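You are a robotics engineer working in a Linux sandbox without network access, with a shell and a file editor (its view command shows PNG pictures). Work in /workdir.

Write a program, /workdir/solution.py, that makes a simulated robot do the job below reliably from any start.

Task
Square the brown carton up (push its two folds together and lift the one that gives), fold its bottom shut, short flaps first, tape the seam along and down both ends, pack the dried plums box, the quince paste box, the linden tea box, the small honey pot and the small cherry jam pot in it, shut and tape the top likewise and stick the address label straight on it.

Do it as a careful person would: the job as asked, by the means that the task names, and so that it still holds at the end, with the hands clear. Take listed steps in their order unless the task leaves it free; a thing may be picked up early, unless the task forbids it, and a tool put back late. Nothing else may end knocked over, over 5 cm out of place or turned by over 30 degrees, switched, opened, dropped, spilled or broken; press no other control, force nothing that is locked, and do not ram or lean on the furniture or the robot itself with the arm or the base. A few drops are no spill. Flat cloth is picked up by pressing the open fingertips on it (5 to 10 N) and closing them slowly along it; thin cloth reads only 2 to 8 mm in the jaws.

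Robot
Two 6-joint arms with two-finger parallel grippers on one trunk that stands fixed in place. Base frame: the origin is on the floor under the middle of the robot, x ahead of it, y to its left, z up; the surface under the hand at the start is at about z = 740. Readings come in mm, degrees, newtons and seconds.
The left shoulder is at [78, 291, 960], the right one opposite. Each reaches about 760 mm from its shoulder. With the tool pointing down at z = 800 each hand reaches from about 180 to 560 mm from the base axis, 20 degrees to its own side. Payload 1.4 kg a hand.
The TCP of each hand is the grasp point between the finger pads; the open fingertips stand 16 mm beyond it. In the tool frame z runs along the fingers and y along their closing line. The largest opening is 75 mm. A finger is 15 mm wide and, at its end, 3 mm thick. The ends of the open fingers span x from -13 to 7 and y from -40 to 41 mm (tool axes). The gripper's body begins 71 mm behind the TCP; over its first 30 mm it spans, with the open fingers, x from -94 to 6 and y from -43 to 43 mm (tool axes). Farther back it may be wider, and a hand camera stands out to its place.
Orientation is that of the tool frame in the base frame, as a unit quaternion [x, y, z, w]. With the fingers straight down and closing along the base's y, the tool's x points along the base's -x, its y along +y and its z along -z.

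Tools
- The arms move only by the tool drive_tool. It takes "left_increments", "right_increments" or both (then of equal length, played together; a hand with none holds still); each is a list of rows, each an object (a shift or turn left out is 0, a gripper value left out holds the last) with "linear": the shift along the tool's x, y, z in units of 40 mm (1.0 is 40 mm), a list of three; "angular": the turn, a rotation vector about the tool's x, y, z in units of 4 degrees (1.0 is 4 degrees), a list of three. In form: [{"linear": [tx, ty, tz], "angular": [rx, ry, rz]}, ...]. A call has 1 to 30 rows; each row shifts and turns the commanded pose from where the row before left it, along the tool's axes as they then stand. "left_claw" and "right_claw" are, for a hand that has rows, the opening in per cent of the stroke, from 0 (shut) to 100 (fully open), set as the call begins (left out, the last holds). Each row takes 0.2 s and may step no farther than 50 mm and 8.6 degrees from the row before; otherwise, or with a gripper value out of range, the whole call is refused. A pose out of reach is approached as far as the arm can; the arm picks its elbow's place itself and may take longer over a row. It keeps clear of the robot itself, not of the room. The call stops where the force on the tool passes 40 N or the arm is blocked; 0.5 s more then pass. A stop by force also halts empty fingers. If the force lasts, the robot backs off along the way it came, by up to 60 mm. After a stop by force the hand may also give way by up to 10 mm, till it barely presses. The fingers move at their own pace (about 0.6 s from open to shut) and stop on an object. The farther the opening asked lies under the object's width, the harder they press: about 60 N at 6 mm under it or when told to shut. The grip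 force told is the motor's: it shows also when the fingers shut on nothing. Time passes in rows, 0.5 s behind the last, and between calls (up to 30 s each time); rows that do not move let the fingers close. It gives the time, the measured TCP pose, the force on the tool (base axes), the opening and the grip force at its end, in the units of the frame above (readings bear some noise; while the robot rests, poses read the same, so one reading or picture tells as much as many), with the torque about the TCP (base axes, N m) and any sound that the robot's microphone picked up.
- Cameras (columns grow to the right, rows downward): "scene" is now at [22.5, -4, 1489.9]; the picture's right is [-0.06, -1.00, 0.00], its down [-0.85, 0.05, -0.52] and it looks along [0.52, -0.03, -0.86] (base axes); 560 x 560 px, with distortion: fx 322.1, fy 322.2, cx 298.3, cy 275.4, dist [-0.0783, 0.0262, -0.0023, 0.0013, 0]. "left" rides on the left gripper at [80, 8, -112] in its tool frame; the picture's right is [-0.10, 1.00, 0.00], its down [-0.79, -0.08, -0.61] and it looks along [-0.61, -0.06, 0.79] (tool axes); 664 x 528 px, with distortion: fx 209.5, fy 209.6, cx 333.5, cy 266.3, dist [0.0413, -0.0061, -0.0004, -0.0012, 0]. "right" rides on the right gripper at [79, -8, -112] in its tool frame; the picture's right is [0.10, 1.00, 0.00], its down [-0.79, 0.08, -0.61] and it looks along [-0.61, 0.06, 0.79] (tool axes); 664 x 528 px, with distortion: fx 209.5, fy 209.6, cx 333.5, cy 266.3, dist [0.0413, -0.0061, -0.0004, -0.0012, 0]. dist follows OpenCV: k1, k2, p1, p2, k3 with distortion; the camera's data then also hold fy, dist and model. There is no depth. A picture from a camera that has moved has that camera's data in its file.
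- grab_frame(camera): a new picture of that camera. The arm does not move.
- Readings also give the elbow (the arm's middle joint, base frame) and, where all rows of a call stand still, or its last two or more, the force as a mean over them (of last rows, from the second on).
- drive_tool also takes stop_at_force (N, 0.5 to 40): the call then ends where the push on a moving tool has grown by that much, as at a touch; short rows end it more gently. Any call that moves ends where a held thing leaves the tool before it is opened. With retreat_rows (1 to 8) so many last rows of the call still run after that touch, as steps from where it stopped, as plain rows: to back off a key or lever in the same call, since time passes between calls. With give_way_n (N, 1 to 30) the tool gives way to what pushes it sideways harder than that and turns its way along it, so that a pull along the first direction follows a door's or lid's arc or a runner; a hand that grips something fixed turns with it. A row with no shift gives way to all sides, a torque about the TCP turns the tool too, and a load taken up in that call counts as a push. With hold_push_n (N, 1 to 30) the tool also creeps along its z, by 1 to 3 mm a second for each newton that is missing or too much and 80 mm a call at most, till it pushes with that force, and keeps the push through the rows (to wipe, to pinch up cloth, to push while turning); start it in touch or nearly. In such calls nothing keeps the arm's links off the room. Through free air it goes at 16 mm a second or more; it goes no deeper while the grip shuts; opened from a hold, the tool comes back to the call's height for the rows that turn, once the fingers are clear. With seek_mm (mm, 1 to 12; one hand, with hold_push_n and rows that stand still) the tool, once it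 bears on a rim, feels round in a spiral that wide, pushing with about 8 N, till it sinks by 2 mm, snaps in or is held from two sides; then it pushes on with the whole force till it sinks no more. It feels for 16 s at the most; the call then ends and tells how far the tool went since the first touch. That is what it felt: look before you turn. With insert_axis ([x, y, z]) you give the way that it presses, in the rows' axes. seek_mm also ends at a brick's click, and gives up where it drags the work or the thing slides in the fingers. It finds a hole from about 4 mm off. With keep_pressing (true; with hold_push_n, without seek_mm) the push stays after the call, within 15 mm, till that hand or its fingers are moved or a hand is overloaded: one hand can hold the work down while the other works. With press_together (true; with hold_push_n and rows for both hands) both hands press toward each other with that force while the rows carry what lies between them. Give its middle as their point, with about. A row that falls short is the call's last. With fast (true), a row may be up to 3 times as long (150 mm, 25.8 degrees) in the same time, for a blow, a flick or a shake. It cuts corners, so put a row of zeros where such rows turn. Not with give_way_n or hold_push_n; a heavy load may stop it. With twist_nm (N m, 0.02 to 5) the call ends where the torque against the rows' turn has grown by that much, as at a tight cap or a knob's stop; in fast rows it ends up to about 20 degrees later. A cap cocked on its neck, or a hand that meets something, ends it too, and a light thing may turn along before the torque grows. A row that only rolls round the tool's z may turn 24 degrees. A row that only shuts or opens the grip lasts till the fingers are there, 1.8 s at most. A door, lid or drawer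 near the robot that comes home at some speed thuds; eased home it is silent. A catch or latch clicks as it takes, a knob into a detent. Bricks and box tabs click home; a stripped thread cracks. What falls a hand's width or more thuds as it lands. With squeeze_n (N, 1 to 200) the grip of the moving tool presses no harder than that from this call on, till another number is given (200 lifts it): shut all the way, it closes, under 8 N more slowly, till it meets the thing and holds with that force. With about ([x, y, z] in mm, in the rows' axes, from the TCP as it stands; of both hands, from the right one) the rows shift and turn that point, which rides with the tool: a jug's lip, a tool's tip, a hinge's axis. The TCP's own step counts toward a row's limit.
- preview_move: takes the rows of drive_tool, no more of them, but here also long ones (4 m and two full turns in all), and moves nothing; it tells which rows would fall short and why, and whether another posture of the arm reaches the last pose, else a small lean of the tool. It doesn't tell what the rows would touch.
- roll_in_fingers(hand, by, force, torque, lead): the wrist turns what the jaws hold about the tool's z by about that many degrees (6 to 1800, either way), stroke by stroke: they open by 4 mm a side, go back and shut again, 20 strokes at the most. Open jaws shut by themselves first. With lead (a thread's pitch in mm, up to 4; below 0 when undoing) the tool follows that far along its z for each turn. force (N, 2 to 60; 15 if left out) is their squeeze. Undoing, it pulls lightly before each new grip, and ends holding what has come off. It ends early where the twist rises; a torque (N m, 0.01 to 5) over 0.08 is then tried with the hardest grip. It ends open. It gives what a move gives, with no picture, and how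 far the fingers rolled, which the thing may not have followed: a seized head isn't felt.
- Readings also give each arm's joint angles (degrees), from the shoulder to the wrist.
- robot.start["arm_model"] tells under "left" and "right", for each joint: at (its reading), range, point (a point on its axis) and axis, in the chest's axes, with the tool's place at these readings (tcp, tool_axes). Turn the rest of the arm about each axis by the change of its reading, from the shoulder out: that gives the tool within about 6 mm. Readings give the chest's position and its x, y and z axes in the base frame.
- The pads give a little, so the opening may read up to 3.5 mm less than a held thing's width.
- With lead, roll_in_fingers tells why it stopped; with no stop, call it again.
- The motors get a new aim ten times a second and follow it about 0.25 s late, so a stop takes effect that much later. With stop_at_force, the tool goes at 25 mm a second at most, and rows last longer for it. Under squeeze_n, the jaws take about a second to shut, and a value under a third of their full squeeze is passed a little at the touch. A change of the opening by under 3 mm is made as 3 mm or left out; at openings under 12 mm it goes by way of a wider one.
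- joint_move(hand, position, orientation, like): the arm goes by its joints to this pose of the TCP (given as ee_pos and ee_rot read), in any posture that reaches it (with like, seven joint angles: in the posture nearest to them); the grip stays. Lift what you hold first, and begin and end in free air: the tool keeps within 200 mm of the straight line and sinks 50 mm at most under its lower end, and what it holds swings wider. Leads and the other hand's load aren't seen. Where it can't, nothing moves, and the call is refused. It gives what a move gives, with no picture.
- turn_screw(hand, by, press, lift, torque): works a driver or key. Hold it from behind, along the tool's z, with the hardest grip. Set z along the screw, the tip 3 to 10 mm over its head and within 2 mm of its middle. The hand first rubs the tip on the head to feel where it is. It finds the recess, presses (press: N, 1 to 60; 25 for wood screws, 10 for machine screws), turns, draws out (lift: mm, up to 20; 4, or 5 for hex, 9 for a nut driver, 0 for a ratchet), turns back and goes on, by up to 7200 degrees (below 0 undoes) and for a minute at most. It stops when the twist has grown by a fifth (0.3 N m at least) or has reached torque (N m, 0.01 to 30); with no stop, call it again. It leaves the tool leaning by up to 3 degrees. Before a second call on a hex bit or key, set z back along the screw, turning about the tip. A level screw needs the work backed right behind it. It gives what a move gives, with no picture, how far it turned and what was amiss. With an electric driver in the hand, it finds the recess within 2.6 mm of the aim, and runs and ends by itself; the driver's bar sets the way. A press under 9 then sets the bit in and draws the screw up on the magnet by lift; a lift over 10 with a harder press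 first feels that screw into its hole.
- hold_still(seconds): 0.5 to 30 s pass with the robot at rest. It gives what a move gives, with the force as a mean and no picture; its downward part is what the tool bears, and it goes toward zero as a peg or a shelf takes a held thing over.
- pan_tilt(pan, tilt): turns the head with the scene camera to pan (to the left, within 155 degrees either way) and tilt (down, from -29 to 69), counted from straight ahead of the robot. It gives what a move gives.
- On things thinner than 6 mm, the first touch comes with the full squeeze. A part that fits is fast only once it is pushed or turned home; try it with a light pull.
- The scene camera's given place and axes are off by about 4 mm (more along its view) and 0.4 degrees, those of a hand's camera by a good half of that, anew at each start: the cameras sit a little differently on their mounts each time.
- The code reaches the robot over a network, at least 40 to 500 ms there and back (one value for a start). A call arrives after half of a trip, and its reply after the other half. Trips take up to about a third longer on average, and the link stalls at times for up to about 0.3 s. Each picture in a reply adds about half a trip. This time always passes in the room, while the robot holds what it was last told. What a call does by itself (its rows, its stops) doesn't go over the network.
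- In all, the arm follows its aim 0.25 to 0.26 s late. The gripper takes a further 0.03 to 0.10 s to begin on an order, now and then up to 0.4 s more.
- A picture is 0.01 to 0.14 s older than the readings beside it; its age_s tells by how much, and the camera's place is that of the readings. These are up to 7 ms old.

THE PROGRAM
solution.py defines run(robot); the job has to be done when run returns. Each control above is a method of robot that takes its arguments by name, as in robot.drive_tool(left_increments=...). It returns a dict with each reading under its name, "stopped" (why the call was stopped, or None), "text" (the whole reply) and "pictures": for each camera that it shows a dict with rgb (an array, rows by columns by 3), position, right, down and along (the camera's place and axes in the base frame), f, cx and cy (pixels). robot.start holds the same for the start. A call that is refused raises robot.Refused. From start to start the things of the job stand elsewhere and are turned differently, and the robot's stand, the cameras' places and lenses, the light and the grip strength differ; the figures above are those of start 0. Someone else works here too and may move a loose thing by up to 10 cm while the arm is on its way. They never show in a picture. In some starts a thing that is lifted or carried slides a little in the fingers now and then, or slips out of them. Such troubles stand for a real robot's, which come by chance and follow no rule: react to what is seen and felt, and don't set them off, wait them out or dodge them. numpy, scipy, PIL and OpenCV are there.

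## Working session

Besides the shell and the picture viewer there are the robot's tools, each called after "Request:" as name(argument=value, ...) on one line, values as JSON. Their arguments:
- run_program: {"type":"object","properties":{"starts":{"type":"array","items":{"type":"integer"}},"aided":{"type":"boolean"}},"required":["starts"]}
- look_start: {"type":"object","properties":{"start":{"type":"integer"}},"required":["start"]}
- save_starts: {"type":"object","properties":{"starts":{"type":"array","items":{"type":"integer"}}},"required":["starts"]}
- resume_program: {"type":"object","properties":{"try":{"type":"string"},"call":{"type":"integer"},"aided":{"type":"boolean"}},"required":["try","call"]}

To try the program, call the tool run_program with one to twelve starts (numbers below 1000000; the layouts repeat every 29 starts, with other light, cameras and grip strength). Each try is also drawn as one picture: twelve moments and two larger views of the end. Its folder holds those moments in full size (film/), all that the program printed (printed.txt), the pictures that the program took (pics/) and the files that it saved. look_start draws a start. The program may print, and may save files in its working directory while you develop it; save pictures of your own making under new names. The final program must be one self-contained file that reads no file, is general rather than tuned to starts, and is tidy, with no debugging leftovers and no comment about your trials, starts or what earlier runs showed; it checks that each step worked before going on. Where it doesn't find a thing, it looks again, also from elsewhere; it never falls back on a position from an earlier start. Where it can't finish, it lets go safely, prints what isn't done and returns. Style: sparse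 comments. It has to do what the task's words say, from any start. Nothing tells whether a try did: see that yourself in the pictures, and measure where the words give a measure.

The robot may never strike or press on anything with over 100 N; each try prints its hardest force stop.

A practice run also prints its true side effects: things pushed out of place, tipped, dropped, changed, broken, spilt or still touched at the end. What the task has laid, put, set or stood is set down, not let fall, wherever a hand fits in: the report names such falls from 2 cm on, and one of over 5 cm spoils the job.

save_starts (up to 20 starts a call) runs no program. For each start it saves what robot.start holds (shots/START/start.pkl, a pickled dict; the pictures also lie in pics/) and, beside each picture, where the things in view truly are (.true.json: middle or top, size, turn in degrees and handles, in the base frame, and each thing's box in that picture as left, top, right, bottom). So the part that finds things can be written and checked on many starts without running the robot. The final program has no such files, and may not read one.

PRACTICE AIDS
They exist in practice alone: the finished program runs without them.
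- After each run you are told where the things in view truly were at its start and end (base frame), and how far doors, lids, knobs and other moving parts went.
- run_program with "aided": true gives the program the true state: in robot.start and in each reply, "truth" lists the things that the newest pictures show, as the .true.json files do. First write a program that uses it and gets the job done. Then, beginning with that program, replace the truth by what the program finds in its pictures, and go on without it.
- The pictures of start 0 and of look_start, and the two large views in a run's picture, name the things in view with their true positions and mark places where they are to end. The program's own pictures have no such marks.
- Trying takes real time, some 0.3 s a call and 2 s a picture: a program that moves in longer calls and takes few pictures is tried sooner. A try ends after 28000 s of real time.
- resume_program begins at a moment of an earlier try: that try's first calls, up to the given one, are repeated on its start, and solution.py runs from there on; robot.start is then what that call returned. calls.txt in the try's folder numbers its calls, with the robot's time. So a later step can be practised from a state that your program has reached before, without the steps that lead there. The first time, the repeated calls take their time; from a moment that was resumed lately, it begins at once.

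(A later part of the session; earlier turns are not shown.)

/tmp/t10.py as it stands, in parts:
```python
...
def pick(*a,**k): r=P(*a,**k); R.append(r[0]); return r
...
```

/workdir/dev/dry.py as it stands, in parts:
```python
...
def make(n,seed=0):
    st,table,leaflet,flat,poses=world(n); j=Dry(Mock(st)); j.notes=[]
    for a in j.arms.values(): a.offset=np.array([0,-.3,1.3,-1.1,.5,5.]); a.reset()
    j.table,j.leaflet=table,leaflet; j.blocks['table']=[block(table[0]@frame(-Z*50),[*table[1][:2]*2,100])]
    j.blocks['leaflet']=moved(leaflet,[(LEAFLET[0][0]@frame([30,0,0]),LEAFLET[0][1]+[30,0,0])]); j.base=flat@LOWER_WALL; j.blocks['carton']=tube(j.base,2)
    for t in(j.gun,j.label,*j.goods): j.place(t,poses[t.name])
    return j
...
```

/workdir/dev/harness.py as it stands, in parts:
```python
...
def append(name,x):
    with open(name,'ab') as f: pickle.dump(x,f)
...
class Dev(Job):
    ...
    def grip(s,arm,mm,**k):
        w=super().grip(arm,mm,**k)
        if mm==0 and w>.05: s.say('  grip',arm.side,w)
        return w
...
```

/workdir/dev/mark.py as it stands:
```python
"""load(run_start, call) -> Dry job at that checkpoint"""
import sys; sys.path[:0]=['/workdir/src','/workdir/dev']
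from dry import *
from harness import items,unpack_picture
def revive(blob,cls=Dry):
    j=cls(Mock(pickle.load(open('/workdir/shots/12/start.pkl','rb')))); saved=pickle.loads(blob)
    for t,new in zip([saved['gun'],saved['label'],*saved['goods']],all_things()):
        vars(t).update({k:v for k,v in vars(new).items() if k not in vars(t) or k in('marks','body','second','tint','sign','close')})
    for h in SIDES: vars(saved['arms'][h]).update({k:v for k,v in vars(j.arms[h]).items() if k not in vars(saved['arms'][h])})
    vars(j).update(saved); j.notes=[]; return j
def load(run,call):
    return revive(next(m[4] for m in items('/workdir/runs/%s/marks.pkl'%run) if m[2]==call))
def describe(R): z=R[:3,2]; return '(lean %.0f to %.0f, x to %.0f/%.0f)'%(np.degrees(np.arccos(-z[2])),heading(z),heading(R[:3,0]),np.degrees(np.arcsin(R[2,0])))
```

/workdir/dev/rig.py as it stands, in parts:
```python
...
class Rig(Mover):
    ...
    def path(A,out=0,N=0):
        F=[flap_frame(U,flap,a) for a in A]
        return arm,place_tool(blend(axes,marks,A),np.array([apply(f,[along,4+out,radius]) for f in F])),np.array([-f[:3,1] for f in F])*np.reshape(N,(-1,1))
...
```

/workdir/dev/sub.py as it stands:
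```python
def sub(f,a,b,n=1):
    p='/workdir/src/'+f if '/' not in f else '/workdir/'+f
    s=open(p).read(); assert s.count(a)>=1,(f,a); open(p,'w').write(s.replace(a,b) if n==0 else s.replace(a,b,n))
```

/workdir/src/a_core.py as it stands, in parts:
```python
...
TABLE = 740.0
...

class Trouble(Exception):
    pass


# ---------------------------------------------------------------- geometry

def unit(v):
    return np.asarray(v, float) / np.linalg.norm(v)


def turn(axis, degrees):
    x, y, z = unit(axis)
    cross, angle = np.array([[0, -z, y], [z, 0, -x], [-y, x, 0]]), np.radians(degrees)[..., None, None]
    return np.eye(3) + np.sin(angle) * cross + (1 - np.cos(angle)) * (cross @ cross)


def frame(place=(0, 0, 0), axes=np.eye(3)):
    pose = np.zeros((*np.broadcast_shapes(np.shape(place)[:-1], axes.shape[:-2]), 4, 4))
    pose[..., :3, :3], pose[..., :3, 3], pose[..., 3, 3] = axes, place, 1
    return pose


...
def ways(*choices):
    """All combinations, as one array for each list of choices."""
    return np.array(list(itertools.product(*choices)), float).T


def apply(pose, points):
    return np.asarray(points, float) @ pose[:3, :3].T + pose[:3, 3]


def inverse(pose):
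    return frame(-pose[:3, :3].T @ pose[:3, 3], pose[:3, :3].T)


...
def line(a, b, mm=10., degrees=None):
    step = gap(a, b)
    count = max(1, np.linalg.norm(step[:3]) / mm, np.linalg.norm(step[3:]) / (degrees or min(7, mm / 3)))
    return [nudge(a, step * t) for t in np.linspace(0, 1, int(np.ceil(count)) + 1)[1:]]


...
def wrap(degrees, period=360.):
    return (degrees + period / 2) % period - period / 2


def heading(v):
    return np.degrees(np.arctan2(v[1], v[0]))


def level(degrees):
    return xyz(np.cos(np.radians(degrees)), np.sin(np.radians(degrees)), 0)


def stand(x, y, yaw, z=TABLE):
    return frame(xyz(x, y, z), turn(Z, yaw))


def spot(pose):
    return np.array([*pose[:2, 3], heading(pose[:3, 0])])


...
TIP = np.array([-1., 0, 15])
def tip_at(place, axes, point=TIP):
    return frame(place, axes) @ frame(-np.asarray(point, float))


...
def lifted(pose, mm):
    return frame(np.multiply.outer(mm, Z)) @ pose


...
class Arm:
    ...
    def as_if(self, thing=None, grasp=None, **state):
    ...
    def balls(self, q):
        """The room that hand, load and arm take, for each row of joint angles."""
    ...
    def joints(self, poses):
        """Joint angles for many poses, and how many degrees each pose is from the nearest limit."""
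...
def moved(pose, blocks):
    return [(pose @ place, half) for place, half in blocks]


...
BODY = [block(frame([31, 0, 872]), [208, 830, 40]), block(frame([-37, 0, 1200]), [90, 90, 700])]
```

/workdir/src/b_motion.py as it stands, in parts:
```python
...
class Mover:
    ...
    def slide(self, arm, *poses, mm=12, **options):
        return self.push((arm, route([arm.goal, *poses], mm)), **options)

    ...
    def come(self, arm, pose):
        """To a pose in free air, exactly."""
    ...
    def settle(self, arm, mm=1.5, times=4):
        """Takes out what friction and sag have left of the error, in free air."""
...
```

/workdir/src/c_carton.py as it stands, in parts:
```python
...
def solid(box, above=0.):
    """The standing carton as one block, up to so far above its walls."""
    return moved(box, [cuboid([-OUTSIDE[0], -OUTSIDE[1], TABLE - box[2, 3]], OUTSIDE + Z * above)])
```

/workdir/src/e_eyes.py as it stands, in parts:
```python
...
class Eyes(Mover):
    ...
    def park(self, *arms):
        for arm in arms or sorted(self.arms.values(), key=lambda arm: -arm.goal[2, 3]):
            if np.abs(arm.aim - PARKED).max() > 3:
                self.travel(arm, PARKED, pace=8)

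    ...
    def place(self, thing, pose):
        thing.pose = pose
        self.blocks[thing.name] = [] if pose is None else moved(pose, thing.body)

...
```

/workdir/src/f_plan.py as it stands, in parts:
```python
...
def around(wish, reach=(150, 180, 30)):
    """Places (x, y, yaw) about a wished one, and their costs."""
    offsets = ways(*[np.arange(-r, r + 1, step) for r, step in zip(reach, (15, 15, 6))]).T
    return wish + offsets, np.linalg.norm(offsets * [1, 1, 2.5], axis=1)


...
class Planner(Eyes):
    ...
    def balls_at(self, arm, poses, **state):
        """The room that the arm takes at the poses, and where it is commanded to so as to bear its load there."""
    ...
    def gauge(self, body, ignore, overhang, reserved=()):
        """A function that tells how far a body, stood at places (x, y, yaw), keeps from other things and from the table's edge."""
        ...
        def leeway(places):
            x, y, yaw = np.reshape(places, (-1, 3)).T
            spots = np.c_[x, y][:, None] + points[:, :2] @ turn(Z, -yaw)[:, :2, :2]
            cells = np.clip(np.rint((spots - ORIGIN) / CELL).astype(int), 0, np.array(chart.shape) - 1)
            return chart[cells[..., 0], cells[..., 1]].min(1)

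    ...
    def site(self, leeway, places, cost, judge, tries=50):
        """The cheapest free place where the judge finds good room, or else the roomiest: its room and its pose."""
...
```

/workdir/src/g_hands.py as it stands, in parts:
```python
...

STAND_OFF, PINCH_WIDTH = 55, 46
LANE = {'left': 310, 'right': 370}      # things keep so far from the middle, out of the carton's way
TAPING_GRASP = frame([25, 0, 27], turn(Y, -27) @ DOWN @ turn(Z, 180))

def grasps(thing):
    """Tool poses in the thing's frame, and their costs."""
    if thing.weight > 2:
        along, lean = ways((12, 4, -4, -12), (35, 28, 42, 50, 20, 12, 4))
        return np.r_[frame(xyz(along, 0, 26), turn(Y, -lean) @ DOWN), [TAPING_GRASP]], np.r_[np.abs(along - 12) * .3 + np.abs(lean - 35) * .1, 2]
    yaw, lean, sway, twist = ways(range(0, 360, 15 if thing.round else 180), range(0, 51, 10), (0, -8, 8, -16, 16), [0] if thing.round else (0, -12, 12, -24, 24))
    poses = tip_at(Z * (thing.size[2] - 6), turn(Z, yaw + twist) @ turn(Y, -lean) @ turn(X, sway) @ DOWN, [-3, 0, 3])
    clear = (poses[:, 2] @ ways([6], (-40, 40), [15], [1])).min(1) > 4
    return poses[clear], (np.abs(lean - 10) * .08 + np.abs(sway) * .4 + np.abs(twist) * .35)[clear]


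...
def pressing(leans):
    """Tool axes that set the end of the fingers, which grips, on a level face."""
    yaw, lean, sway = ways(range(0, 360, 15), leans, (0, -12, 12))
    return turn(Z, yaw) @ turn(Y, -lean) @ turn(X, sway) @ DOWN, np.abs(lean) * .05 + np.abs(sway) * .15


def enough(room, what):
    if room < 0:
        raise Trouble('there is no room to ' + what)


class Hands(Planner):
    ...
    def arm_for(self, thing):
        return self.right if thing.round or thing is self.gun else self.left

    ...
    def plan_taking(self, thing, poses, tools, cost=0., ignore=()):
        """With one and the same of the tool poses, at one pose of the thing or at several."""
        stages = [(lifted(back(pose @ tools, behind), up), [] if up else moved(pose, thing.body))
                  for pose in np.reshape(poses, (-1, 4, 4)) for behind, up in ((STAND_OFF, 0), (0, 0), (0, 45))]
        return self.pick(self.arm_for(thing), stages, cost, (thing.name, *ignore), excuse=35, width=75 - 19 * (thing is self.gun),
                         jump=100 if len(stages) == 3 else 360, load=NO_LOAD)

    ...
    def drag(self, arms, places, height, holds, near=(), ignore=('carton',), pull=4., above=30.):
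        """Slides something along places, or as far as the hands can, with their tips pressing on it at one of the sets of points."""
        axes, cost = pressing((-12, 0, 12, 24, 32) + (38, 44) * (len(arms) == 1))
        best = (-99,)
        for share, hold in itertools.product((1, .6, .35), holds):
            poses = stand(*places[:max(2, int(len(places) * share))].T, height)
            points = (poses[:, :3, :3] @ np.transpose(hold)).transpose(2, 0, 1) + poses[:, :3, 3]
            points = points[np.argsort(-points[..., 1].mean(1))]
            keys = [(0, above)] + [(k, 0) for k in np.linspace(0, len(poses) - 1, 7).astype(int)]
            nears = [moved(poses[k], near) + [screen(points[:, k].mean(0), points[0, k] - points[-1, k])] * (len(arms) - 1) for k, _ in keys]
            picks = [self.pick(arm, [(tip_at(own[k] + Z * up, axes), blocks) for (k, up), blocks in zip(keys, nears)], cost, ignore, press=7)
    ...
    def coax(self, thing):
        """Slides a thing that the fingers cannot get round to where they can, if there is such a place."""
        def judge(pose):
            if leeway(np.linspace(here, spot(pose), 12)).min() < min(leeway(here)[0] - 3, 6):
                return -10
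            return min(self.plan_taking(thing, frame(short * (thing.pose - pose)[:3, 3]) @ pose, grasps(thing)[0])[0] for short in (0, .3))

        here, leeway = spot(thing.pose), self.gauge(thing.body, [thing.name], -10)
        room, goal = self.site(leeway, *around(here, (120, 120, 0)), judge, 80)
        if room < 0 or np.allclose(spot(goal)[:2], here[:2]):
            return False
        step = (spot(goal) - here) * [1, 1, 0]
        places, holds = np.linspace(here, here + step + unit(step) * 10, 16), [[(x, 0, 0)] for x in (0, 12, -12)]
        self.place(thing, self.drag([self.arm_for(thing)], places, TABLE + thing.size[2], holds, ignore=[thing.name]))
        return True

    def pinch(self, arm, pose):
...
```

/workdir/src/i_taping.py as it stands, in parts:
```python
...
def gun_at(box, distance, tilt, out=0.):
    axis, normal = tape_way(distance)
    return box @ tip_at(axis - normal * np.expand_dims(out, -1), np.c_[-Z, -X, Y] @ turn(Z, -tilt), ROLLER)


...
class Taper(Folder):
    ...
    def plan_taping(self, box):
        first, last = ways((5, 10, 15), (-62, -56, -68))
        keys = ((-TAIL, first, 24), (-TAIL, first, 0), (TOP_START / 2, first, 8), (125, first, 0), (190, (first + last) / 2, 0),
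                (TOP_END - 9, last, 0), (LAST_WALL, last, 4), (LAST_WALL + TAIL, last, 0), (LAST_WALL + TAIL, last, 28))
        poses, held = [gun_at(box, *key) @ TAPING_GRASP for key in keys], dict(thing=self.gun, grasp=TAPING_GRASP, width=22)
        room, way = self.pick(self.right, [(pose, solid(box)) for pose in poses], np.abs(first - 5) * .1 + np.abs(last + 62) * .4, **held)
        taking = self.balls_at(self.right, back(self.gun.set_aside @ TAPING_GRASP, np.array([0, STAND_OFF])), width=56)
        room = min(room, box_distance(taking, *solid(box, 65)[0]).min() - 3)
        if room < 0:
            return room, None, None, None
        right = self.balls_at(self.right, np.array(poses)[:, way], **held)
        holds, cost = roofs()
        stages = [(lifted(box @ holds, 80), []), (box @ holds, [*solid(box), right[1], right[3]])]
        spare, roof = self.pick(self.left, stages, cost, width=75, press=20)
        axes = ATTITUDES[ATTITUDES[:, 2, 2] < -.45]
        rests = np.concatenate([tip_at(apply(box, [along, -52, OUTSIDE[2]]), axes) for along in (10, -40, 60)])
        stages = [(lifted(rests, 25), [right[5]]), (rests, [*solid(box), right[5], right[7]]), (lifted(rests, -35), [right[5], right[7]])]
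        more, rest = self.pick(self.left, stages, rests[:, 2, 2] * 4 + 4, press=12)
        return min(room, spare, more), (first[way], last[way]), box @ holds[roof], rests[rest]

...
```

```bash
cd /workdir; export OMP_NUM_THREADS=1 OPENBLAS_NUM_THREADS=1; cp -r src old/src_098
cat > /tmp/e1.py <<'E'
import sys; sys.path[:0]=['/workdir/dev']
from sub import sub
sub('g_hands.py','''    yaw, lean, sway, twist = ways(range(0, 360, 15 if thing.round else 180), range(0, 51, 10), (0, -8, 8, -16, 16), [0] if thing.round else (0, -12, 12, -24, 24))
    poses = tip_at(Z * (thing.size[2] - 6), turn(Z, yaw + twist) @ turn(Y, -lean) @ turn(X, sway) @ DOWN, [-3, 0, 3])
    clear = (poses[:, 2] @ ways([6], (-40, 40), [15], [1])).min(1) > 4
    return poses[clear], (np.abs(lean - 10) * .08 + np.abs(sway) * .4 + np.abs(twist) * .35)[clear]
''','''    yaw, lean, sway, twist, short = ways(range(0, 360, 15 if thing.round else 180), range(0, 51, 10), (0, -8, 8, -16, 16),
                                         *[[0], [0]] if thing.round else [(0, -12, 12, -24, 24), (0, 14)])
    poses = tip_at(Z * (thing.size[2] - 6) - level(yaw) * short[:, None], turn(Z, yaw + twist) @ turn(Y, -lean) @ turn(X, sway) @ DOWN, [-3, 0, 3])
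    clear = (poses[:, 2] @ ways([6], (-40, 40), [15], [1])).min(1) > 4
    return poses[clear], (np.abs(lean - 10) * .08 + np.abs(sway) * .4 + np.abs(twist) * .35 + short * .2)[clear]


def shoves(thing):
    """Pushes on its sides: the frame where the fingers bear, x pointing in, and the poses that the thing goes through."""
    for yaw, aside, count in itertools.product(range(0, 360, 30 if thing.round else 90), [0] if thing.round else (0, -.35, .35, -.7, .7), (7, 11, 15)):
        half = thing.size if yaw % 180 == 0 else thing.size[[1, 0, 2]]
        bearing, spin = frame(axes=turn(Z, yaw)) @ frame(half * [-.5, aside / 2, 1]), -aside * half[1] / 2 / 25 ** 2
        step = stand(*np.r_[level(yaw)[:2], np.degrees(spin)] * 4.5 / (1 + (spin * 25) ** 2), 0)
        yield bearing, np.array([thing.pose @ np.linalg.matrix_power(step, k) for k in range(count)])
''')
sub('g_hands.py',"axes, cost = pressing((-12, 0, 12, 24, 32) + (38, 44) * (len(arms) == 1))","axes, cost = pressing(GRIPPING_LEANS)")
sub('g_hands.py',"STAND_OFF, PINCH_WIDTH = 55, 46\n","STAND_OFF, PINCH_WIDTH, GRIPPING_LEANS = 55, 46, (-12, 0, 12, 24, 32)\n")
sub('g_hands.py','''        here, leeway = spot(thing.pose), self.gauge(thing.body, [thing.name], -10)
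        room, goal = self.site(leeway, *around(here, (120, 120, 0)), judge, 80)
        if room < 0 or np.allclose(spot(goal)[:2], here[:2]):
            return False
        step = (spot(goal) - here) * [1, 1, 0]
        places, holds = np.linspace(here, here + step + unit(step) * 10, 16), [[(x, 0, 0)] for x in (0, 12, -12)]
        self.place(thing, self.drag([self.arm_for(thing)], places, TABLE + thing.size[2], holds, ignore=[thing.name]))
        return True
''','''        arm, here, leeway = self.arm_for(thing), spot(thing.pose), self.gauge(thing.body, [thing.name], -10)
        holds = [[(x, 0, 0)] for x in ([0] if thing.round else (0, 18, -18))]
        tips = np.concatenate([tip_at(apply(thing.pose, hold + Z * thing.size), pressing(GRIPPING_LEANS)[0]) for hold in holds])
        if self.pick(arm, [(lifted(tips, 30), []), (tips, [])], ignore=[thing.name], press=7)[0] < 6:
            return self.shove(thing, leeway)
        room, goal = self.site(leeway, *around(here, (120, 120, 0)), judge, 80)
        if room < 0 or np.allclose(spot(goal)[:2], here[:2]):
            return self.shove(thing, leeway)
        step = (spot(goal) - here) * [1, 1, 0]
        self.place(thing, self.drag([arm], np.linspace(here, here + step + unit(step) * 10, 16), TABLE + thing.size[2], holds, ignore=[thing.name]))
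        return True

    def shove(self, thing, leeway):
        """Pushes or hooks a thing with the side of the closed fingers."""
        def keys(bearing, poses):
            return [(poses[k] @ bearing @ frame([-11 - off, 0, up]), poses[k]) for k, off, up in ((0, 12, 30), (0, 12, 0), (len(poses) // 2, 0, 0), (-1, 0, 0), (-1, 8, 30))]

        arm, tools, best = self.arm_for(thing), grasps(thing)[0], (self.plan_taking(thing, thing.pose, grasps(thing)[0])[0] + 2,)
        for bearing, poses in shoves(thing):
            if leeway(spot(poses.T.T[0]))[0] - 3 > leeway([spot(pose) for pose in poses]).min() < 6:
                continue
            gain = np.mean([self.plan_taking(thing, pose, tools)[0] for pose in poses[[-1, -3]]]) - len(poses) * .1
            if gain > best[0]:
                x, y, z = ((poses[0] @ bearing)[:3, 0] @ ATTITUDES).T
                slope = np.degrees(np.arcsin(-z)) + 17 * np.abs(y) + 35 * np.maximum(-x, 0)
                axes, slope = ATTITUDES[slope < 50], slope[slope < 50]
                stages = [(tip_at(key[:3, 3], axes, KNUCKLE), moved(pose, thing.body)) for key, pose in keys(bearing, poses)]
                room, way = self.pick(arm, stages, np.maximum(slope - 20, 0) * .1, [thing.name], excuse=45)
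                if room > 3 and min(gain, room + 4) > best[0]:
                    best = min(gain, room + 4), [stage[0][way] for stage in stages], tip_at((poses @ bearing @ frame(-X * 11))[:, :3, 3], axes[way], KNUCKLE), poses[-1]
        if len(best) == 1:
            return False
        _, (above, beside, *_, away), path, pose = best
        self.grip(arm, 0)
        self.come(arm, above)
        self.slide(arm, beside, mm=6)
        self.settle(arm)
        self.slide(arm, *path, mm=4)
        self.place(thing, pose)
        self.slide(arm, away)
        return True
''')
sub('g_hands.py',"TAPING_GRASP = frame","KNUCKLE = np.array([-7, 0, -3])      # the middle of the closed fingers, a little up from their tip\nTAPING_GRASP = frame")
sub('g_hands.py',"leeway(spot(poses.T.T[0]))[0]","leeway(spot(poses[0]))[0]")
E
python3 /tmp/e1.py; cat > /tmp/c3.py <<'E'
import sys; sys.path[:0]=['/workdir/src','/workdir/dev']
from mark import *
for run,call,k in (('098_start21',192,4),('098_start35',213,1)):
    j=load(run,call); t=j.goods[k]; print(run,spot(t.pose))
    for i in range(4):
        t0=time.time(); r=j.plan_taking(t,t.pose,*grasps(t))[0]; print(' room',r)
        if r>=5: break
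        print(' ',j.coax(t),spot(t.pose),describe(j.left.goal[:3,:3]),j.left.aim,j.notes,time.time()-t0)
E
python3 /tmp/c3.py
```

```text
098_start21 [686.4 537.9  44.8]
 room 15.91818215128319
098_start35 [692.1 182.6 123.3]
 room -7.282854435202012
  True [657.6 113.6 123.3] (lean 34 to -7, x to -165/-32) [15.2 62.8 50.6 34.  94.5 25.4] ['drag [657.6 113.6 123.3]'] 1.161742925643921
 room 15.077189582738797
```

```bash
cd /workdir; export OMP_NUM_THREADS=1 OPENBLAS_NUM_THREADS=1; cat > /tmp/c3.py <<'E'
import sys; sys.path[:0]=['/workdir/src','/workdir/dev']
from mark import *
def test(j,t,tag):
    out=[tag,spot(t.pose).round()]; a=j.arm_for(t); d=spot(t.pose)[:2]-a.points[0,:2]; out+=['r %.0f rel %.0f'%(np.linalg.norm(d),wrap(spot(t.pose)[2]-heading(d),180))]
    for i in range(4):
        t0=time.time(); r=j.plan_taking(t,t.pose,*grasps(t))[0]; out.append('room %.0f'%r)
        if r>=5: break
        j.notes=[]; j.skip=(t.name,)
        try: ok=j.coax(t)
        except Trouble as e: ok=False; out.append(e)
        out+=[ok,spot(t.pose).round(),describe(a.goal[:3,:3])[:9],'elb %.0f'%a.aim[2],[n[:22] for n in j.notes],'%.0fs'%(time.time()-t0)]; j.park()
        if not ok: break
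    if i or r<5: print(*out,flush=True)
    return r
j=load('098_start21',175); j.place(j.goods[4],stand(719,408,45)); test(j,j.goods[4],21)
rng=np.random.default_rng(int(sys.argv[1])); n=0
while n<40:
    L=rng.integers(29); j=make(L); j.park(); t=j.goods[rng.choice([0,1,4])]
    p=np.r_[np.array([60,300])+level(rng.uniform(-30,30))[:2]*rng.uniform(600,685),rng.uniform(0,180)]
    if j.gauge(t.body,[t.name],-10)(p)[0]<12: continue
    j.place(t,stand(*p)); n+=1; test(j,t,L)
E
(timeout 550 python3 /tmp/c3.py 1 > /tmp/o1 2>&1 & timeout 550 python3 /tmp/c3.py 2 > /tmp/o2 2>&1; wait); cat /tmp/o1; tail -n +2 /tmp/o2
```

```text
21 [719. 408.  45.] r 668 rel 36 room -23 True [747. 420.  -3.] (lean 36  elb 43 [] 3s room 12
21 [688. 451.  50.] r 646 rel 36 room -20 True [637. 519.  50.] (lean 34  elb 58 ['drag [637.2 518.7  49.'] 1s room 19
9 [703. 306. 136.] r 643 rel -45 room 5 there is no room to slide the quince paste box False [703. 306. 136.] (lean 27  elb 85 [] 0s
24 [602. 586.  87.] r 613 rel 59 room -5 True [565. 549.  87.] (lean 34  elb 77 ['drag [564.9 548.9  86.'] 0s room 14
26 [694. 479.  23.] r 659 rel 7 room -4 True [723. 480. -26.] (lean 60  elb 39 [] 5s room 2 False [723. 480. -26.] (lean 27  elb 85 [] 3s
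3 [700. 489. 137.] r 667 rel -60 room 1 True [706. 500. 168.] (lean 60  elb 65 [] 2s room 15
0 [743. 295.  51.] r 683 rel 52 room -34 True [751. 280.   1.] (lean 60  elb 44 [] 6s room 4 True [751. 343.   1.] (lean 48  elb 51 [] 2s room 12
6 [724. 374. 113.] r 668 rel -73 room -6 True [686. 414. 157.] (lean 48  elb 49 [] 1s room 16
4 [723. 222. 109.] r 667 rel -64 room -42 False [723. 222. 109.] (lean 27  elb 85 [] 4s
0 [641.  94.  97.] r 616 rel -64 room -8 True [641.  41.  97.] (lean 34  elb 38 ['drag [640.9  40.8  96.'] 1s room 9
9 [740. 354.  82.] r 682 rel 78 room -6 True [733. 382. 131.] (lean 60  elb 42 [] 2s room 14
4 [701. 315.  97.] r 640 rel -84 room -12 True [745. 321.  97.] (lean 72  elb 70 [] 5s room -6 False [745. 321.  97.] (lean 27  elb 85 [] 2s
4 [665. 405.  80.] r 613 rel 70 room 3 True [665. 460.  80.] (lean 34  elb 42 ['drag [664.6 460.1  79.'] 0s room 16
12 [693. 285. 111.] r 633 rel -68 room -16 True [644. 399. 111.] (lean 34  elb 58 ['drag [643.7 399.1 110.'] 1s room 15
5 [735. 194.  31.] r 683 rel 40 room 2 True [752. 200.   2.] (lean 60  elb 58 [] 3s room 4 False [752. 200.   2.] (lean 27  elb 85 [] 1s
17 [730. 366.  79.] r 673 rel 73 room -28 True [735. 337. 127.] (lean 48  elb 80 [] 3s room 15
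15 [692. 114. 100.] r 659 rel -64 room -26 True [676. 151. 131.] (lean 48  elb 54 [] 1s room 14
14 [671.  -6.  80.] r 683 rel -73 room -1 True [671.  12. 110.] (lean 60  elb 32 [] 1s room 9
14 [696. 510.  98.] r 670 rel 80 room -22 True [684. 457.  53.] (lean 48  elb 48 [] 3s room 16
1 [660. -10. 101.] r 675 rel -52 room 4 False [660. -10. 101.] (lean 27  elb 85 [] 1s
12 [712. 204.  16.] r 659 rel 24 room 0 False [712. 204.  16.] (lean 27  elb 85 [] 2s
20 [710. 360. 125.] r 653 rel -61 room 2 True [724. 348. 154.] (lean 48  elb 60 [] 5s room 12
19 [718. 460.  49.] r 677 rel 35 room -10 True [701. 504. -11.] (lean 48  elb 70 [] 2s room 16
5 [677. 130.  64.] r 640 rel 79 room -6 True [699. 150.  16.] (lean 36  elb 76 [] 1s room 4 False [699. 150.  16.] (lean 27  elb 85 [] 1s
24 [688. 129.  78.] r 651 rel -86 room -6 True [660.  98.  12.] (lean 48  elb 48 [] 1s room 12
18 [654.   2.  65.] r 664 rel -88 room -6 True [650. -15.  95.] (lean 48  elb 72 [] 2s room 15
0 [682. 314.  79.] r 622 rel 78 room -11 True [649. 414.  79.] (lean 34  elb 59 ['drag [648.6 413.9  79.'] 2s room 9
0 [718. 225. 109.] r 662 rel -65 room -2 False [718. 225. 109.] (lean 27  elb 85 [] 3s
27 [683. 197.  44.] r 631 rel 53 room 5 True [649. 112.  44.] (lean 34  elb 49 ['drag [649.1 112.5  43.'] 1s room 12
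15 [729. 207.  59.] r 676 rel 67 room -6 True [738. 198.  28.] (lean 48  elb 41 [] 2s room 2 False [738. 198.  28.] (lean 27  elb 85 [] 1s
```

```bash
cd /workdir; export OMP_NUM_THREADS=1 OPENBLAS_NUM_THREADS=1; cat > /tmp/e2.py <<'E'
import sys; sys.path[:0]=['/workdir/dev']
from sub import sub
sub('a_core.py','''class Trouble(Exception):
    pass
''','''class Trouble(Exception):
    pass


class NoRoom(Trouble):
    pass
''')
sub('g_hands.py',"raise Trouble('there is no room to ' + what)","raise NoRoom('there is no room to ' + what)")
sub('g_hands.py','''        holds = [[(x, 0, 0)] for x in ([0] if thing.round else (0, 18, -18))]
        tips = np.concatenate([tip_at(apply(thing.pose, hold + Z * thing.size), pressing(GRIPPING_LEANS)[0]) for hold in holds])
        if self.pick(arm, [(lifted(tips, 30), []), (tips, [])], ignore=[thing.name], press=7)[0] < 6:
            return self.shove(thing, leeway)
        room, goal = self.site(leeway, *around(here, (120, 120, 0)), judge, 80)
        if room < 0 or np.allclose(spot(goal)[:2], here[:2]):
            return self.shove(thing, leeway)
        step = (spot(goal) - here) * [1, 1, 0]
        self.place(thing, self.drag([arm], np.linspace(here, here + step + unit(step) * 10, 16), TABLE + thing.size[2], holds, ignore=[thing.name]))
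        return True
''','''        room, goal = self.site(leeway, *around(here, (120, 120, 0)), judge, 80)
        if room >= 0 and not np.allclose(spot(goal)[:2], here[:2]) and not self.setbacks % 2:
            step, holds = (spot(goal) - here) * [1, 1, 0], [[(x, 0, 0)] for x in ([0] if thing.round else (0, 18, -18))]
            with suppress(NoRoom):
                self.place(thing, self.drag([arm], np.linspace(here, here + step + unit(step) * 10, 16), TABLE + thing.size[2], holds, ignore=[thing.name]))
                return True
        return self.shove(thing, leeway)
''')
sub('g_hands.py',"axes, cost = pressing(GRIPPING_LEANS)","axes, cost = pressing((-12, 0, 12, 24, 32))")
sub('g_hands.py',"STAND_OFF, PINCH_WIDTH, GRIPPING_LEANS = 55, 46, (-12, 0, 12, 24, 32)\n","STAND_OFF, PINCH_WIDTH = 55, 46\n")
sub('g_hands.py',"axes, slope = ATTITUDES[slope < 50], slope[slope < 50]","usable = (slope < 50) & (ATTITUDES[:, 2, 2] < -.45)\n                axes, slope = ATTITUDES[usable], slope[usable]")
E
python3 /tmp/e2.py; cat > /tmp/g1.py <<'E'
import sys; sys.path[:0]=['/workdir/src','/workdir/dev']
from mark import *
j=make(0)
for n in list(j.blocks):
    if n not in('table','address label'): del j.blocks[n]
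g=j.gun; a=j.right
yaws=np.arange(-180,180,10)
def ranges(v):
    out=[]; 
    for y in v:
        if out and y-out[-1][1]==10: out[-1][1]=y
        else: out.append([y,y])
    return ' '.join('%d..%d'%tuple(r) for r in out)
for y in range(-300,-721,-60):
    print(y,' | '.join('%d: %s'%(x,ranges([w for w in yaws if min(a.joints(lifted(stand(x,y,w)@TAPING_GRASP,mm))[1] for mm in (0,45))>7 and j.plan_taking(g,stand(x,y,w),TAPING_GRASP)[0]>8])) for x in range(140,700,60)))
E
python3 /tmp/g1.py; cat /tmp/t10.py
```

```text
-300 140:  | 200:  | 260:  | 320:  | 380:  | 440:  | 500:  | 560:  | 620:  | 680: 
-360 140:  | 200:  | 260:  | 320:  | 380:  | 440:  | 500:  | 560:  | 620:  | 680: 
-420 140:  | 200:  | 260:  | 320:  | 380:  | 440:  | 500:  | 560:  | 620:  | 680: 
-480 140:  | 200:  | 260:  | 320:  | 380:  | 440:  | 500:  | 560:  | 620:  | 680: 
-540 140:  | 200:  | 260:  | 320:  | 380:  | 440:  | 500:  | 560:  | 620:  | 680: 
-600 140:  | 200:  | 260:  | 320:  | 380:  | 440:  | 500:  | 560:  | 620:  | 680: 
-660 140:  | 200:  | 260:  | 320:  | 380:  | 440:  | 500:  | 560:  | 620:  | 680: 
-720 140:  | 200:  | 260:  | 320:  | 380:  | 440:  | 500:  | 560:  | 620:  | 680: 
import sys; sys.path[:0]=['/workdir/src','/workdir/dev']
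from mark import *
j=load(sys.argv[1],int(sys.argv[2])); print(spot(j.leaflet),spot(j.table[0]),j.table[1],{t.name:spot(t.pose) for t in (j.gun,j.label,*j.goods) if t.pose is not None},spot(j.box),j.right.offset,j.left.offset)
lee=j.gauge(FOOT,['carton'],15,j.reserved)
P=j.pick; R=[]
def pick(*a,**k): r=P(*a,**k); R.append(r[0]); return r
j.pick=pick
for yaw in 120,138:
  print('yaw',yaw,' cells: leeway/right/roof/rest/total')
  for x in range(400,560,40):
    row=[]
    for y in range(-220,20,40):
        R=[]; f=stand(x,y,yaw,j.box[2,3]); r=j.plan_taping(f)[0]; R+=[np.nan]*2; row.append('%4.0f/%3.0f/%3.0f/%3.0f/%3.0f'%(lee(spot(f))[0],*R[:3],r))
    print(x,*[r.replace('nan','  -') for r in row])
```

```bash
cd /workdir; export OMP_NUM_THREADS=1 OPENBLAS_NUM_THREADS=1; sed -i 's/TAPING_GRASP)\[0\]>8/TAPING_GRASP)[0]>3/' /tmp/g1.py; cat >> /tmp/g1.py <<'E'
print(j.plan_taking(g,stand(400,-540,50),TAPING_GRASP), a.joints(stand(400,-540,50)@TAPING_GRASP))
E
python3 /tmp/g1.py; python3 /tmp/t10.py 098_start13 1052;  python3 /tmp/t10.py 098_start37 383
```

```text
-300 140:  | 200:  | 260: -180..-60 60..170 | 320: -180..-60 50..170 | 380: -180..-70 60..170 | 440: -130..-70 60..130 | 500: -110..-70 60..110 | 560: -90..-70 60..90 | 620: 60..60 | 680: 
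-360 140:  | 200:  | 260: -180..-70 60..170 | 320: -180..-80 40..170 | 380: -180..-80 50..170 | 440: -140..-80 50..120 | 500: -110..-80 50..100 | 560: -90..-80 60..80 | 620:  | 680: 
-420 140:  | 200: -150..-130 | 260: -180..-90 40..170 | 320: -180..-90 30..170 | 380: -180..-90 40..130 | 440: -140..-90 40..100 | 500: -120..-90 50..90 | 560: -90..-90 50..70 | 620:  | 680: 
-480 140: 150..150 | 200: -180..-110 20..110 130..170 | 260: -180..-110 10..170 | 320: -180..-100 20..170 | 380: -170..-100 30..110 | 440: -140..-100 40..90 | 500: -120..-90 40..70 | 560: -90..-90 40..50 | 620:  | 680: 
-540 140: -180..-130 -20..170 | 200: -180..-120 0..170 | 260: -180..-120 10..170 | 320: -180..-110 20..100 170..170 | 380: -160..-110 20..80 | 440: -140..-100 30..70 | 500: -120..-100 40..60 | 560: 40..40 | 620:  | 680: 
-600 140: -180..-140 -20..170 | 200: -180..-130 -10..170 | 260: -180..-120 0..80 160..170 | 320: -170..-120 10..70 | 380: -150..-110 20..60 | 440: -130..-110 30..50 | 500: -110..-110 30..40 | 560:  | 620:  | 680: 
-660 140: -180..-150 -20..60 150..170 | 200: -180..-140 -10..60 160..170 | 260: -180..-130 0..60 | 320: -160..-130 10..50 | 380: -140..-120 20..50 | 440: -120..-120 20..30 | 500:  | 560:  | 620:  | 680: 
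-720 140: -180..-150 -20..30 170..170 | 200: -180..-140 -10..30 | 260: -160..-140 0..30 | 320: -150..-130 10..30 | 380: -130..-130 10..20 | 440:  | 500:  | 560:  | 620:  | 680: 
(np.float64(4.602410377185379), np.int64(0)) (array([-47.5,  51.1,  91. ,  41.7,  63.3,  81.6]), np.float64(27.06286289751641))
[604.3   4.3 -15.2] [530.  55.   0.] [345.  640.    0.5] {'tape gun': array([ 260., -355.,  -70.]), 'address label': array([424.2, 348.9, -26.4])} [ 431.  -209.5  120.1] [-0.2  0.4 -0.9  1.9 -0.8 -1.5] [-0.1  0.6  0.9 -1.8  0.  -0.1]
yaw 120  cells: leeway/right/roof/rest/total
400   44/-112/  -/  -/-112   41/-115/  -/  -/-115   25/-118/  -/  -/-118   35/-121/  -/  -/-121   45/-125/  -/  -/-125   55/-129/  -/  -/-129
440   25/-21/  -/  -/-21   10/-22/  -/  -/-22   -2/-23/  -/  -/-23   -2/-24/  -/  -/-24    6/-25/  -/  -/-25   17/-26/  -/  -/-26
480   -2/ 13/  2/-11/-11  -10/ 13/ 18/ -9/ -9  -17/ 13/ 17/-20/-20  -20/  4/ 16/-37/-37  -15/ -9/  -/  -/ -9  -10/-11/  -/  -/-11
520  -18/ 13/ -5/-27/-27  -18/ 13/  1/-27/-27  -18/ 13/ 16/-31/-31  -21/-18/  -/  -/-18  -17/-39/  -/  -/-39  -20/-35/  -/  -/-35
yaw 138  cells: leeway/right/roof/rest/total
400   40/-143/  -/  -/-143   14/-169/  -/  -/-169   24/-169/  -/  -/-169   34/-160/  -/  -/-160   45/-125/  -/  -/-125   55/-119/  -/  -/-119
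440   11/-104/  -/  -/-104   -9/-105/  -/  -/-105   -7/-107/  -/  -/-107   -2/-109/  -/  -/-109    6/-112/  -/  -/-112   17/-116/  -/  -/-116
480   -4/-16/  -/  -/-16  -19/-16/  -/  -/-16  -20/-16/  -/  -/-16  -20/-33/  -/  -/-33  -15/-45/  -/  -/-45  -10/-54/  -/  -/-54
520  -21/ -4/  -/  -/ -4  -21/  4/  7/ 10/  4  -20/-16/  -/  -/-16  -21/-54/  -/  -/-54  -21/-57/  -/  -/-57  -18/-57/  -/  -/-57
[850.   17.4  -2.4] [723.7  52.5  -0.7] [366.8 642.    0.5] {'tape gun': array([ 576. , -308.6,  -80.2]), 'address label': array([615. , 339.1,   8.4]), 'dried plums box': array([478.1, 333.9, 144.1]), 'linden tea box': array([501.7, 420.7, 137.7]), 'honey pot': array([ 515.6, -414.1,    0. ]), 'cherry jam pot': array([ 445.4, -473.1,   -0. ]), 'quince paste box': array([470.4, 521.5,  37.4])} [472.1 -89.   94.8] [-0.1  0.6 -0.2 -2.5 -0.5  3.1] [ 0.5  0.4 -1.1 -4.8  1.4  2.6]
yaw 120  cells: leeway/right/roof/rest/total
400  -63/ 14/  -/  -/-15  -64/ 14/  -/  -/-33  -64/ 14/  -/  -/-16  -65/ 14/ 16/-26/-26  -65/ 14/ 16/-52/-52  -66/  2/ 16/-60/-60
440  -23/ 14/  -/  -/-40  -24/ 14/  -/  -/-44  -24/ 14/  -/  -/-39  -25/ 14/  -/  -/-15  -25/ 14/ 16/-62/-62  -26/  6/ 16/-64/-64
480    0/ 14/  -/  -/-71    0/ 14/  -/  -/-73    0/ 14/  -/  -/-58   15/ 14/  -/  -/-35   15/ 14/  -/  -/ -0   14/  5/ 16/-67/-67
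520    0/ 11/  -/  -/-96    0/ 14/  -/  -/-97    0/ 14/  -/  -/-78   11/ 14/  -/  -/-55   43/ 13/  -/  -/-20   54/ -5/  -/  -/ -5
yaw 138  cells: leeway/right/roof/rest/total
400  -75/-96/  -/  -/-96  -75/-119/  -/  -/-119  -76/-119/  -/  -/-119  -76/-112/  -/  -/-112  -77/-82/  -/  -/-82  -77/-79/  -/  -/-79
440  -35/  3/  -/  -/-51  -35/ -0/  -/  -/-49  -36/ -0/  -/  -/-32  -36/  2/  -/  -/-13  -37/  3/ 16/  8/  3  -37/  3/ 16/  5/  3
480    0/ -5/  -/  -/-77    0/ -5/  -/  -/-78    3/ -5/  -/  -/-57    4/  4/  -/  -/-34    3/  7/  -/  -/ -8    3/  6/ 16/ -4/ -4
520    0/ -5/  -/  -/-98    0/ -5/  -/  -/-98    0/ -5/  -/  -/-81    0/ -5/  -/  -/-57   27/ -5/  -/  -/-37   43/ -5/  -/  -/ -5
```

```bash
cd /workdir; export OMP_NUM_THREADS=1 OPENBLAS_NUM_THREADS=1; cat > /tmp/e3.py <<'E'
import sys; sys.path[:0]=['/workdir/dev']
from sub import sub
sub('i_taping.py','''for along in (10, -40, 60)])
        stages = [(lifted(rests, 25), [right[5]]), (rests, [*solid(box), right[5], right[7]]), (lifted(rests, -35), [right[5], right[7]])]
''','''for along in (10, -40, 55, 92)])
        stages = [(lifted(rests, 25), [right[5]]), (rests, [*solid(box), right[5], right[7]])]
''')
E
python3 /tmp/e3.py; cat > /tmp/t11.py <<'E'
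import sys; sys.path[:0]=['/workdir/src','/workdir/dev']
from mark import *
j=make(0); j.gun.set_aside=stand(200,-900,0)
for n in list(j.blocks):
    if n not in('table','address label'): del j.blocks[n]
P=j.pick; R=[]
def pick(*a,**k): r=P(*a,**k); R.append(r[0]); return r
j.pick=pick; h=[ON_FLAPS,ON_BOTTOM][int(sys.argv[1])]; t0=time.time()
print('height',h,'y',*range(-320,41,40))
for yaw in 108,120,132,144:
  print('yaw',yaw)
  for x in range(400,561,40):
    row=[]
    for y in range(-320,41,40):
        R=[]; f=stand(x,y,yaw,h); r=j.plan_taping(f)[0]; row.append('%4.0f%s'%(max(r,-99),'GFR'[np.argmin(R)]))
    print(x,*row)
print(time.time()-t0)
E
(python3 /tmp/t11.py 0 > /tmp/o1 & python3 /tmp/t11.py 1 > /tmp/o2; wait); paste /tmp/o1 /tmp/o2
```

```text
height 866.0 y -320 -280 -240 -200 -160 -120 -80 -40 0 40	height 792.25 y -320 -280 -240 -200 -160 -120 -80 -40 0 40
yaw 108	yaw 108
400  -16R   -6R  -13R  -31R  -49R  -52R   -6G   -6G   -6G   -6G	400   -6F   -6F   -6R  -23R  -46R  -51R   -1G   -6G   -6G   -6G
440  -22R  -22R  -29R  -39R  -54R  -54R   -6G   -6G   -6G   -6G	440  -24R  -23R  -23R  -32R  -46R  -47R  -52R   -6G   -6G   -6G
480  -57R  -42R  -38R  -46R  -58R  -57R   -6G   -6G   -6G   -6G	480  -44R  -28R  -33R  -43R  -51R  -51R  -53R   -6G   -6G   -6G
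520  -55R  -59R  -61R  -60R  -60R  -70R   -6G   -6G   -6G   -6G	520  -57R  -55R  -51R  -51R  -56R  -52R   -6G   -6G   -6G   -6G
560   -6G  -62R  -59R  -63R  -67R  -69R   -6G   -6G   -6G   -6G	560  -62R  -63R  -61R  -64R  -65R  -62R   -6G   -6G   -6G   -6G
yaw 120	yaw 120
400   -6F   -6F   -6F    8R    5R  -16R  -40R  -57R   -6G   -6G	400  -48G  -48G  -48G  -48G  -48G  -48G  -48G  -48G  -48G   -6G
440   -6F   -6F   -6F   -3R   -4R  -16R  -45R  -56R   -6G   -6G	440   -6F   -6F    8R    8R    5R  -11R  -36R  -50R  -54R   -6G
480   -1G   -6R   -6F   -6F   -5R  -19R  -43R  -50R   -6G   -6G	480   -7R   -6F   -6F   -4R   -4R  -15R  -40R  -48R  -53R   -6G
520   -6G   -6G   -6F   -8R  -16R  -26R  -39R  -55R   -6G   -6G	520  -22R  -15R   -6F   -6F   -5R  -17R  -34R  -49R  -51R   -6G
560   -6G   -6G   -6G   -6G  -30R  -40R  -50R  -61R   -6G   -6G	560   -6G  -34R  -30R  -24R  -23R  -31R  -39R  -50R   -6G   -6G
yaw 132	yaw 132
400  -13G  -65G  -99G  -99G  -99G  -66G  -64G  -63G  -61G  -51G	400  -53G  -65G  -99G  -99G  -99G  -66G  -65G  -63G  -62G  -55G
440   -6G   -1G   -6F    5F   12G    9R    1R   -5R  -18R  -48R	440  -28G  -29G  -30G  -30G  -30G  -30G  -30G  -30G  -30G  -30G
480   -6G   -6G   -6G   -6F    6R    3R    4R   -5R  -28R  -52R	480   -6G   -6F   -6F   13R   13R    6R    1R   -5R  -30R  -57R
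520   -6G   -6G   -6G   -6G   -6G   -6G   -4R   -4R  -26R   -6G	520   -6G   -6G   -6F   -6F    3R    1R    1R   -5R  -27R  -47R
560   -6G   -6G   -6G   -6G   -6G   -6G   -6G   -6G   -6G   -6G	560   -6G   -6G   -6G   -6G   -6G    1R   -4R   -4R  -21R  -44R
yaw 144	yaw 144
400  -99G  -20G  -92G  -99G  -99G  -99G  -99G  -99G  -99G  -99G	400  -99G  -51G  -97G  -99G  -99G  -99G  -99G  -99G  -99G  -99G
440  -21G  -12G   -6G   -6G  -78G  -78G  -78G  -49G  -49G  -49G	440  -99G   -6G  -50G  -51G  -78G  -78G  -78G  -51G  -51G  -51G
480  -13G   -6G   -6G   -6G   -6G   -6G   -6G   -6G   -6G   -6G	480  -99G   -6G   -6G    3G   12G   12G   12G   12G    9R   -5R
520   -8G   -6G   -6G   -6G   -6G   -6G   -6G   -6G   -6G   -6G	520  -99G   -6G   -6G   -6G   -6G   -6G   -6G   -6G   -6G   -6G
560   -6G   -6G   -6G   -6G   -6G   -6G   -6G   -6G   -6G   -6G	560   -6G   -6G   -6G   -6G   -6G   -6G   -6G   -6G   -6G   -6G
26.858911752700806	35.257861614227295
```

```bash
cd /workdir; export OMP_NUM_THREADS=1 OPENBLAS_NUM_THREADS=1; cat > dev/draw.py <<'E'
"""orthographic sketches of balls and blocks -> dev/m.png"""
import cv2,numpy as np
from a_core import *
CORNERS=ways((-1,1),(-1,1),(-1,1)).T
def sketch(items,eye,centre,size=520,scale=.8):
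    """items: (balls array or list of blocks, bgr); eye: direction from which it is seen"""
    z=unit(eye); x=unit(np.cross(Z if abs(z[2])<.99 else X,z)); y=np.cross(z,x); R=np.array([x,-y,z]); im=np.full((size,size,3),255,np.uint8); L=[]
    for it,c in items:
        if isinstance(it,np.ndarray): L+=[((R@(b[:3]-centre))[2],'b',b,c) for b in it.reshape(-1,4)]
        else: L+=[((R@(b[0][:3,3]-centre))[2],'k',b,c) for b in it]
    for d,k,b,c in sorted(L,key=lambda l:l[0]):
        if k=='b':
            p=tuple(((R@(b[:3]-centre))[:2]*scale+size/2).astype(int).tolist()); r=max(1,int(b[3]*scale)); cv2.circle(im,p,r,c,-1); cv2.circle(im,p,r,tuple(int(v*.6) for v in c),1)
        else:
            P=((apply(b[0],CORNERS*b[1])-centre)@R.T)[:,:2]*scale+size/2; P=P.astype(np.int32); cv2.fillConvexPoly(im,cv2.convexHull(P),c)
            for i in range(8):
                for m in(1,2,4):
                    if i&m: cv2.line(im,tuple(P[i].tolist()),tuple(P[i^m].tolist()),(60,60,60),1)
    return im
def show(rows): cv2.imwrite('/workdir/dev/m.png',np.vstack([np.hstack(r) for r in rows]))
E
cat > /tmp/t12.py <<'E'
import sys; sys.path[:0]=['/workdir/src','/workdir/dev']
from mark import *
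from draw import *
j=make(0); j.gun.set_aside=stand(200,-900,0)
for n in list(j.blocks):
    if n not in('table','address label'): del j.blocks[n]
rows=[]
for place in (440,-120,120),(440,-160,132):
    box=stand(*place,ON_FLAPS); r,tilts,roof,rest=j.plan_taping(box); print(r,tilts,apply(inverse(box),apply(rest,TIP)),describe(rest[:3,:3]),j.left.joints(rest))
    held=dict(thing=j.gun,grasp=TAPING_GRASP,width=22); row=[]
    for d in TOP_END-9,LAST_WALL+TAIL:
        P=gun_at(box,d,tilts[1])@TAPING_GRASP; print(j.right.joints(P))
        with j.right.as_if(**held): B=j.right.balls(j.right.joints(P)[0])
        it=[(solid(box),(120,170,210)),(B,(200,120,120)),(j.balls_at(j.left,rest,width=0),(120,200,120)),(BODY[:1],(150,150,150))]
        row+=[sketch(it,Z,np.array([300,-30,900]),460,.6)]
    row+=[sketch(it,box[:3,1]+Z*.01,np.array([380,-30,950]),460,.6)]
    rows.append(row)
show(rows)
E
python3 /tmp/t12.py
```

```text
-15.615629469624622 (np.float64(5.0), np.float64(-62.0)) [ 92.  -52.   52.2] (lean 60 to -82, x to 154/-44) (array([ 24.1,  27.4, 100. ,  10.2,  42.7,  -1.6]), np.float64(30.67719130279666))
(array([ 77.1,  23.5,  94.5,   6.3, 157.8, -32.3]), np.float64(18.70713239936282))
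(array([ 79. ,  31.2,  96.4,  -0.5, 159.3, -29.4]), np.float64(17.217763295201735))
11.664986607528405 (np.float64(5.0), np.float64(-56.0)) [ 55.  -52.   52.2] (lean 60 to -98, x to 122/-53) (array([ 31. ,  42.4,  73. ,  30.4,  37.2, -26.6]), np.float64(19.867048956458923))
(array([ 77.9,  -4.5, 123.6,  -2.2, 145.8, -36.3]), np.float64(30.69394781381635))
(array([ 80.9,   3.6, 129.4, -14. , 148.5, -33.6]), np.float64(28.011786719244014))
```

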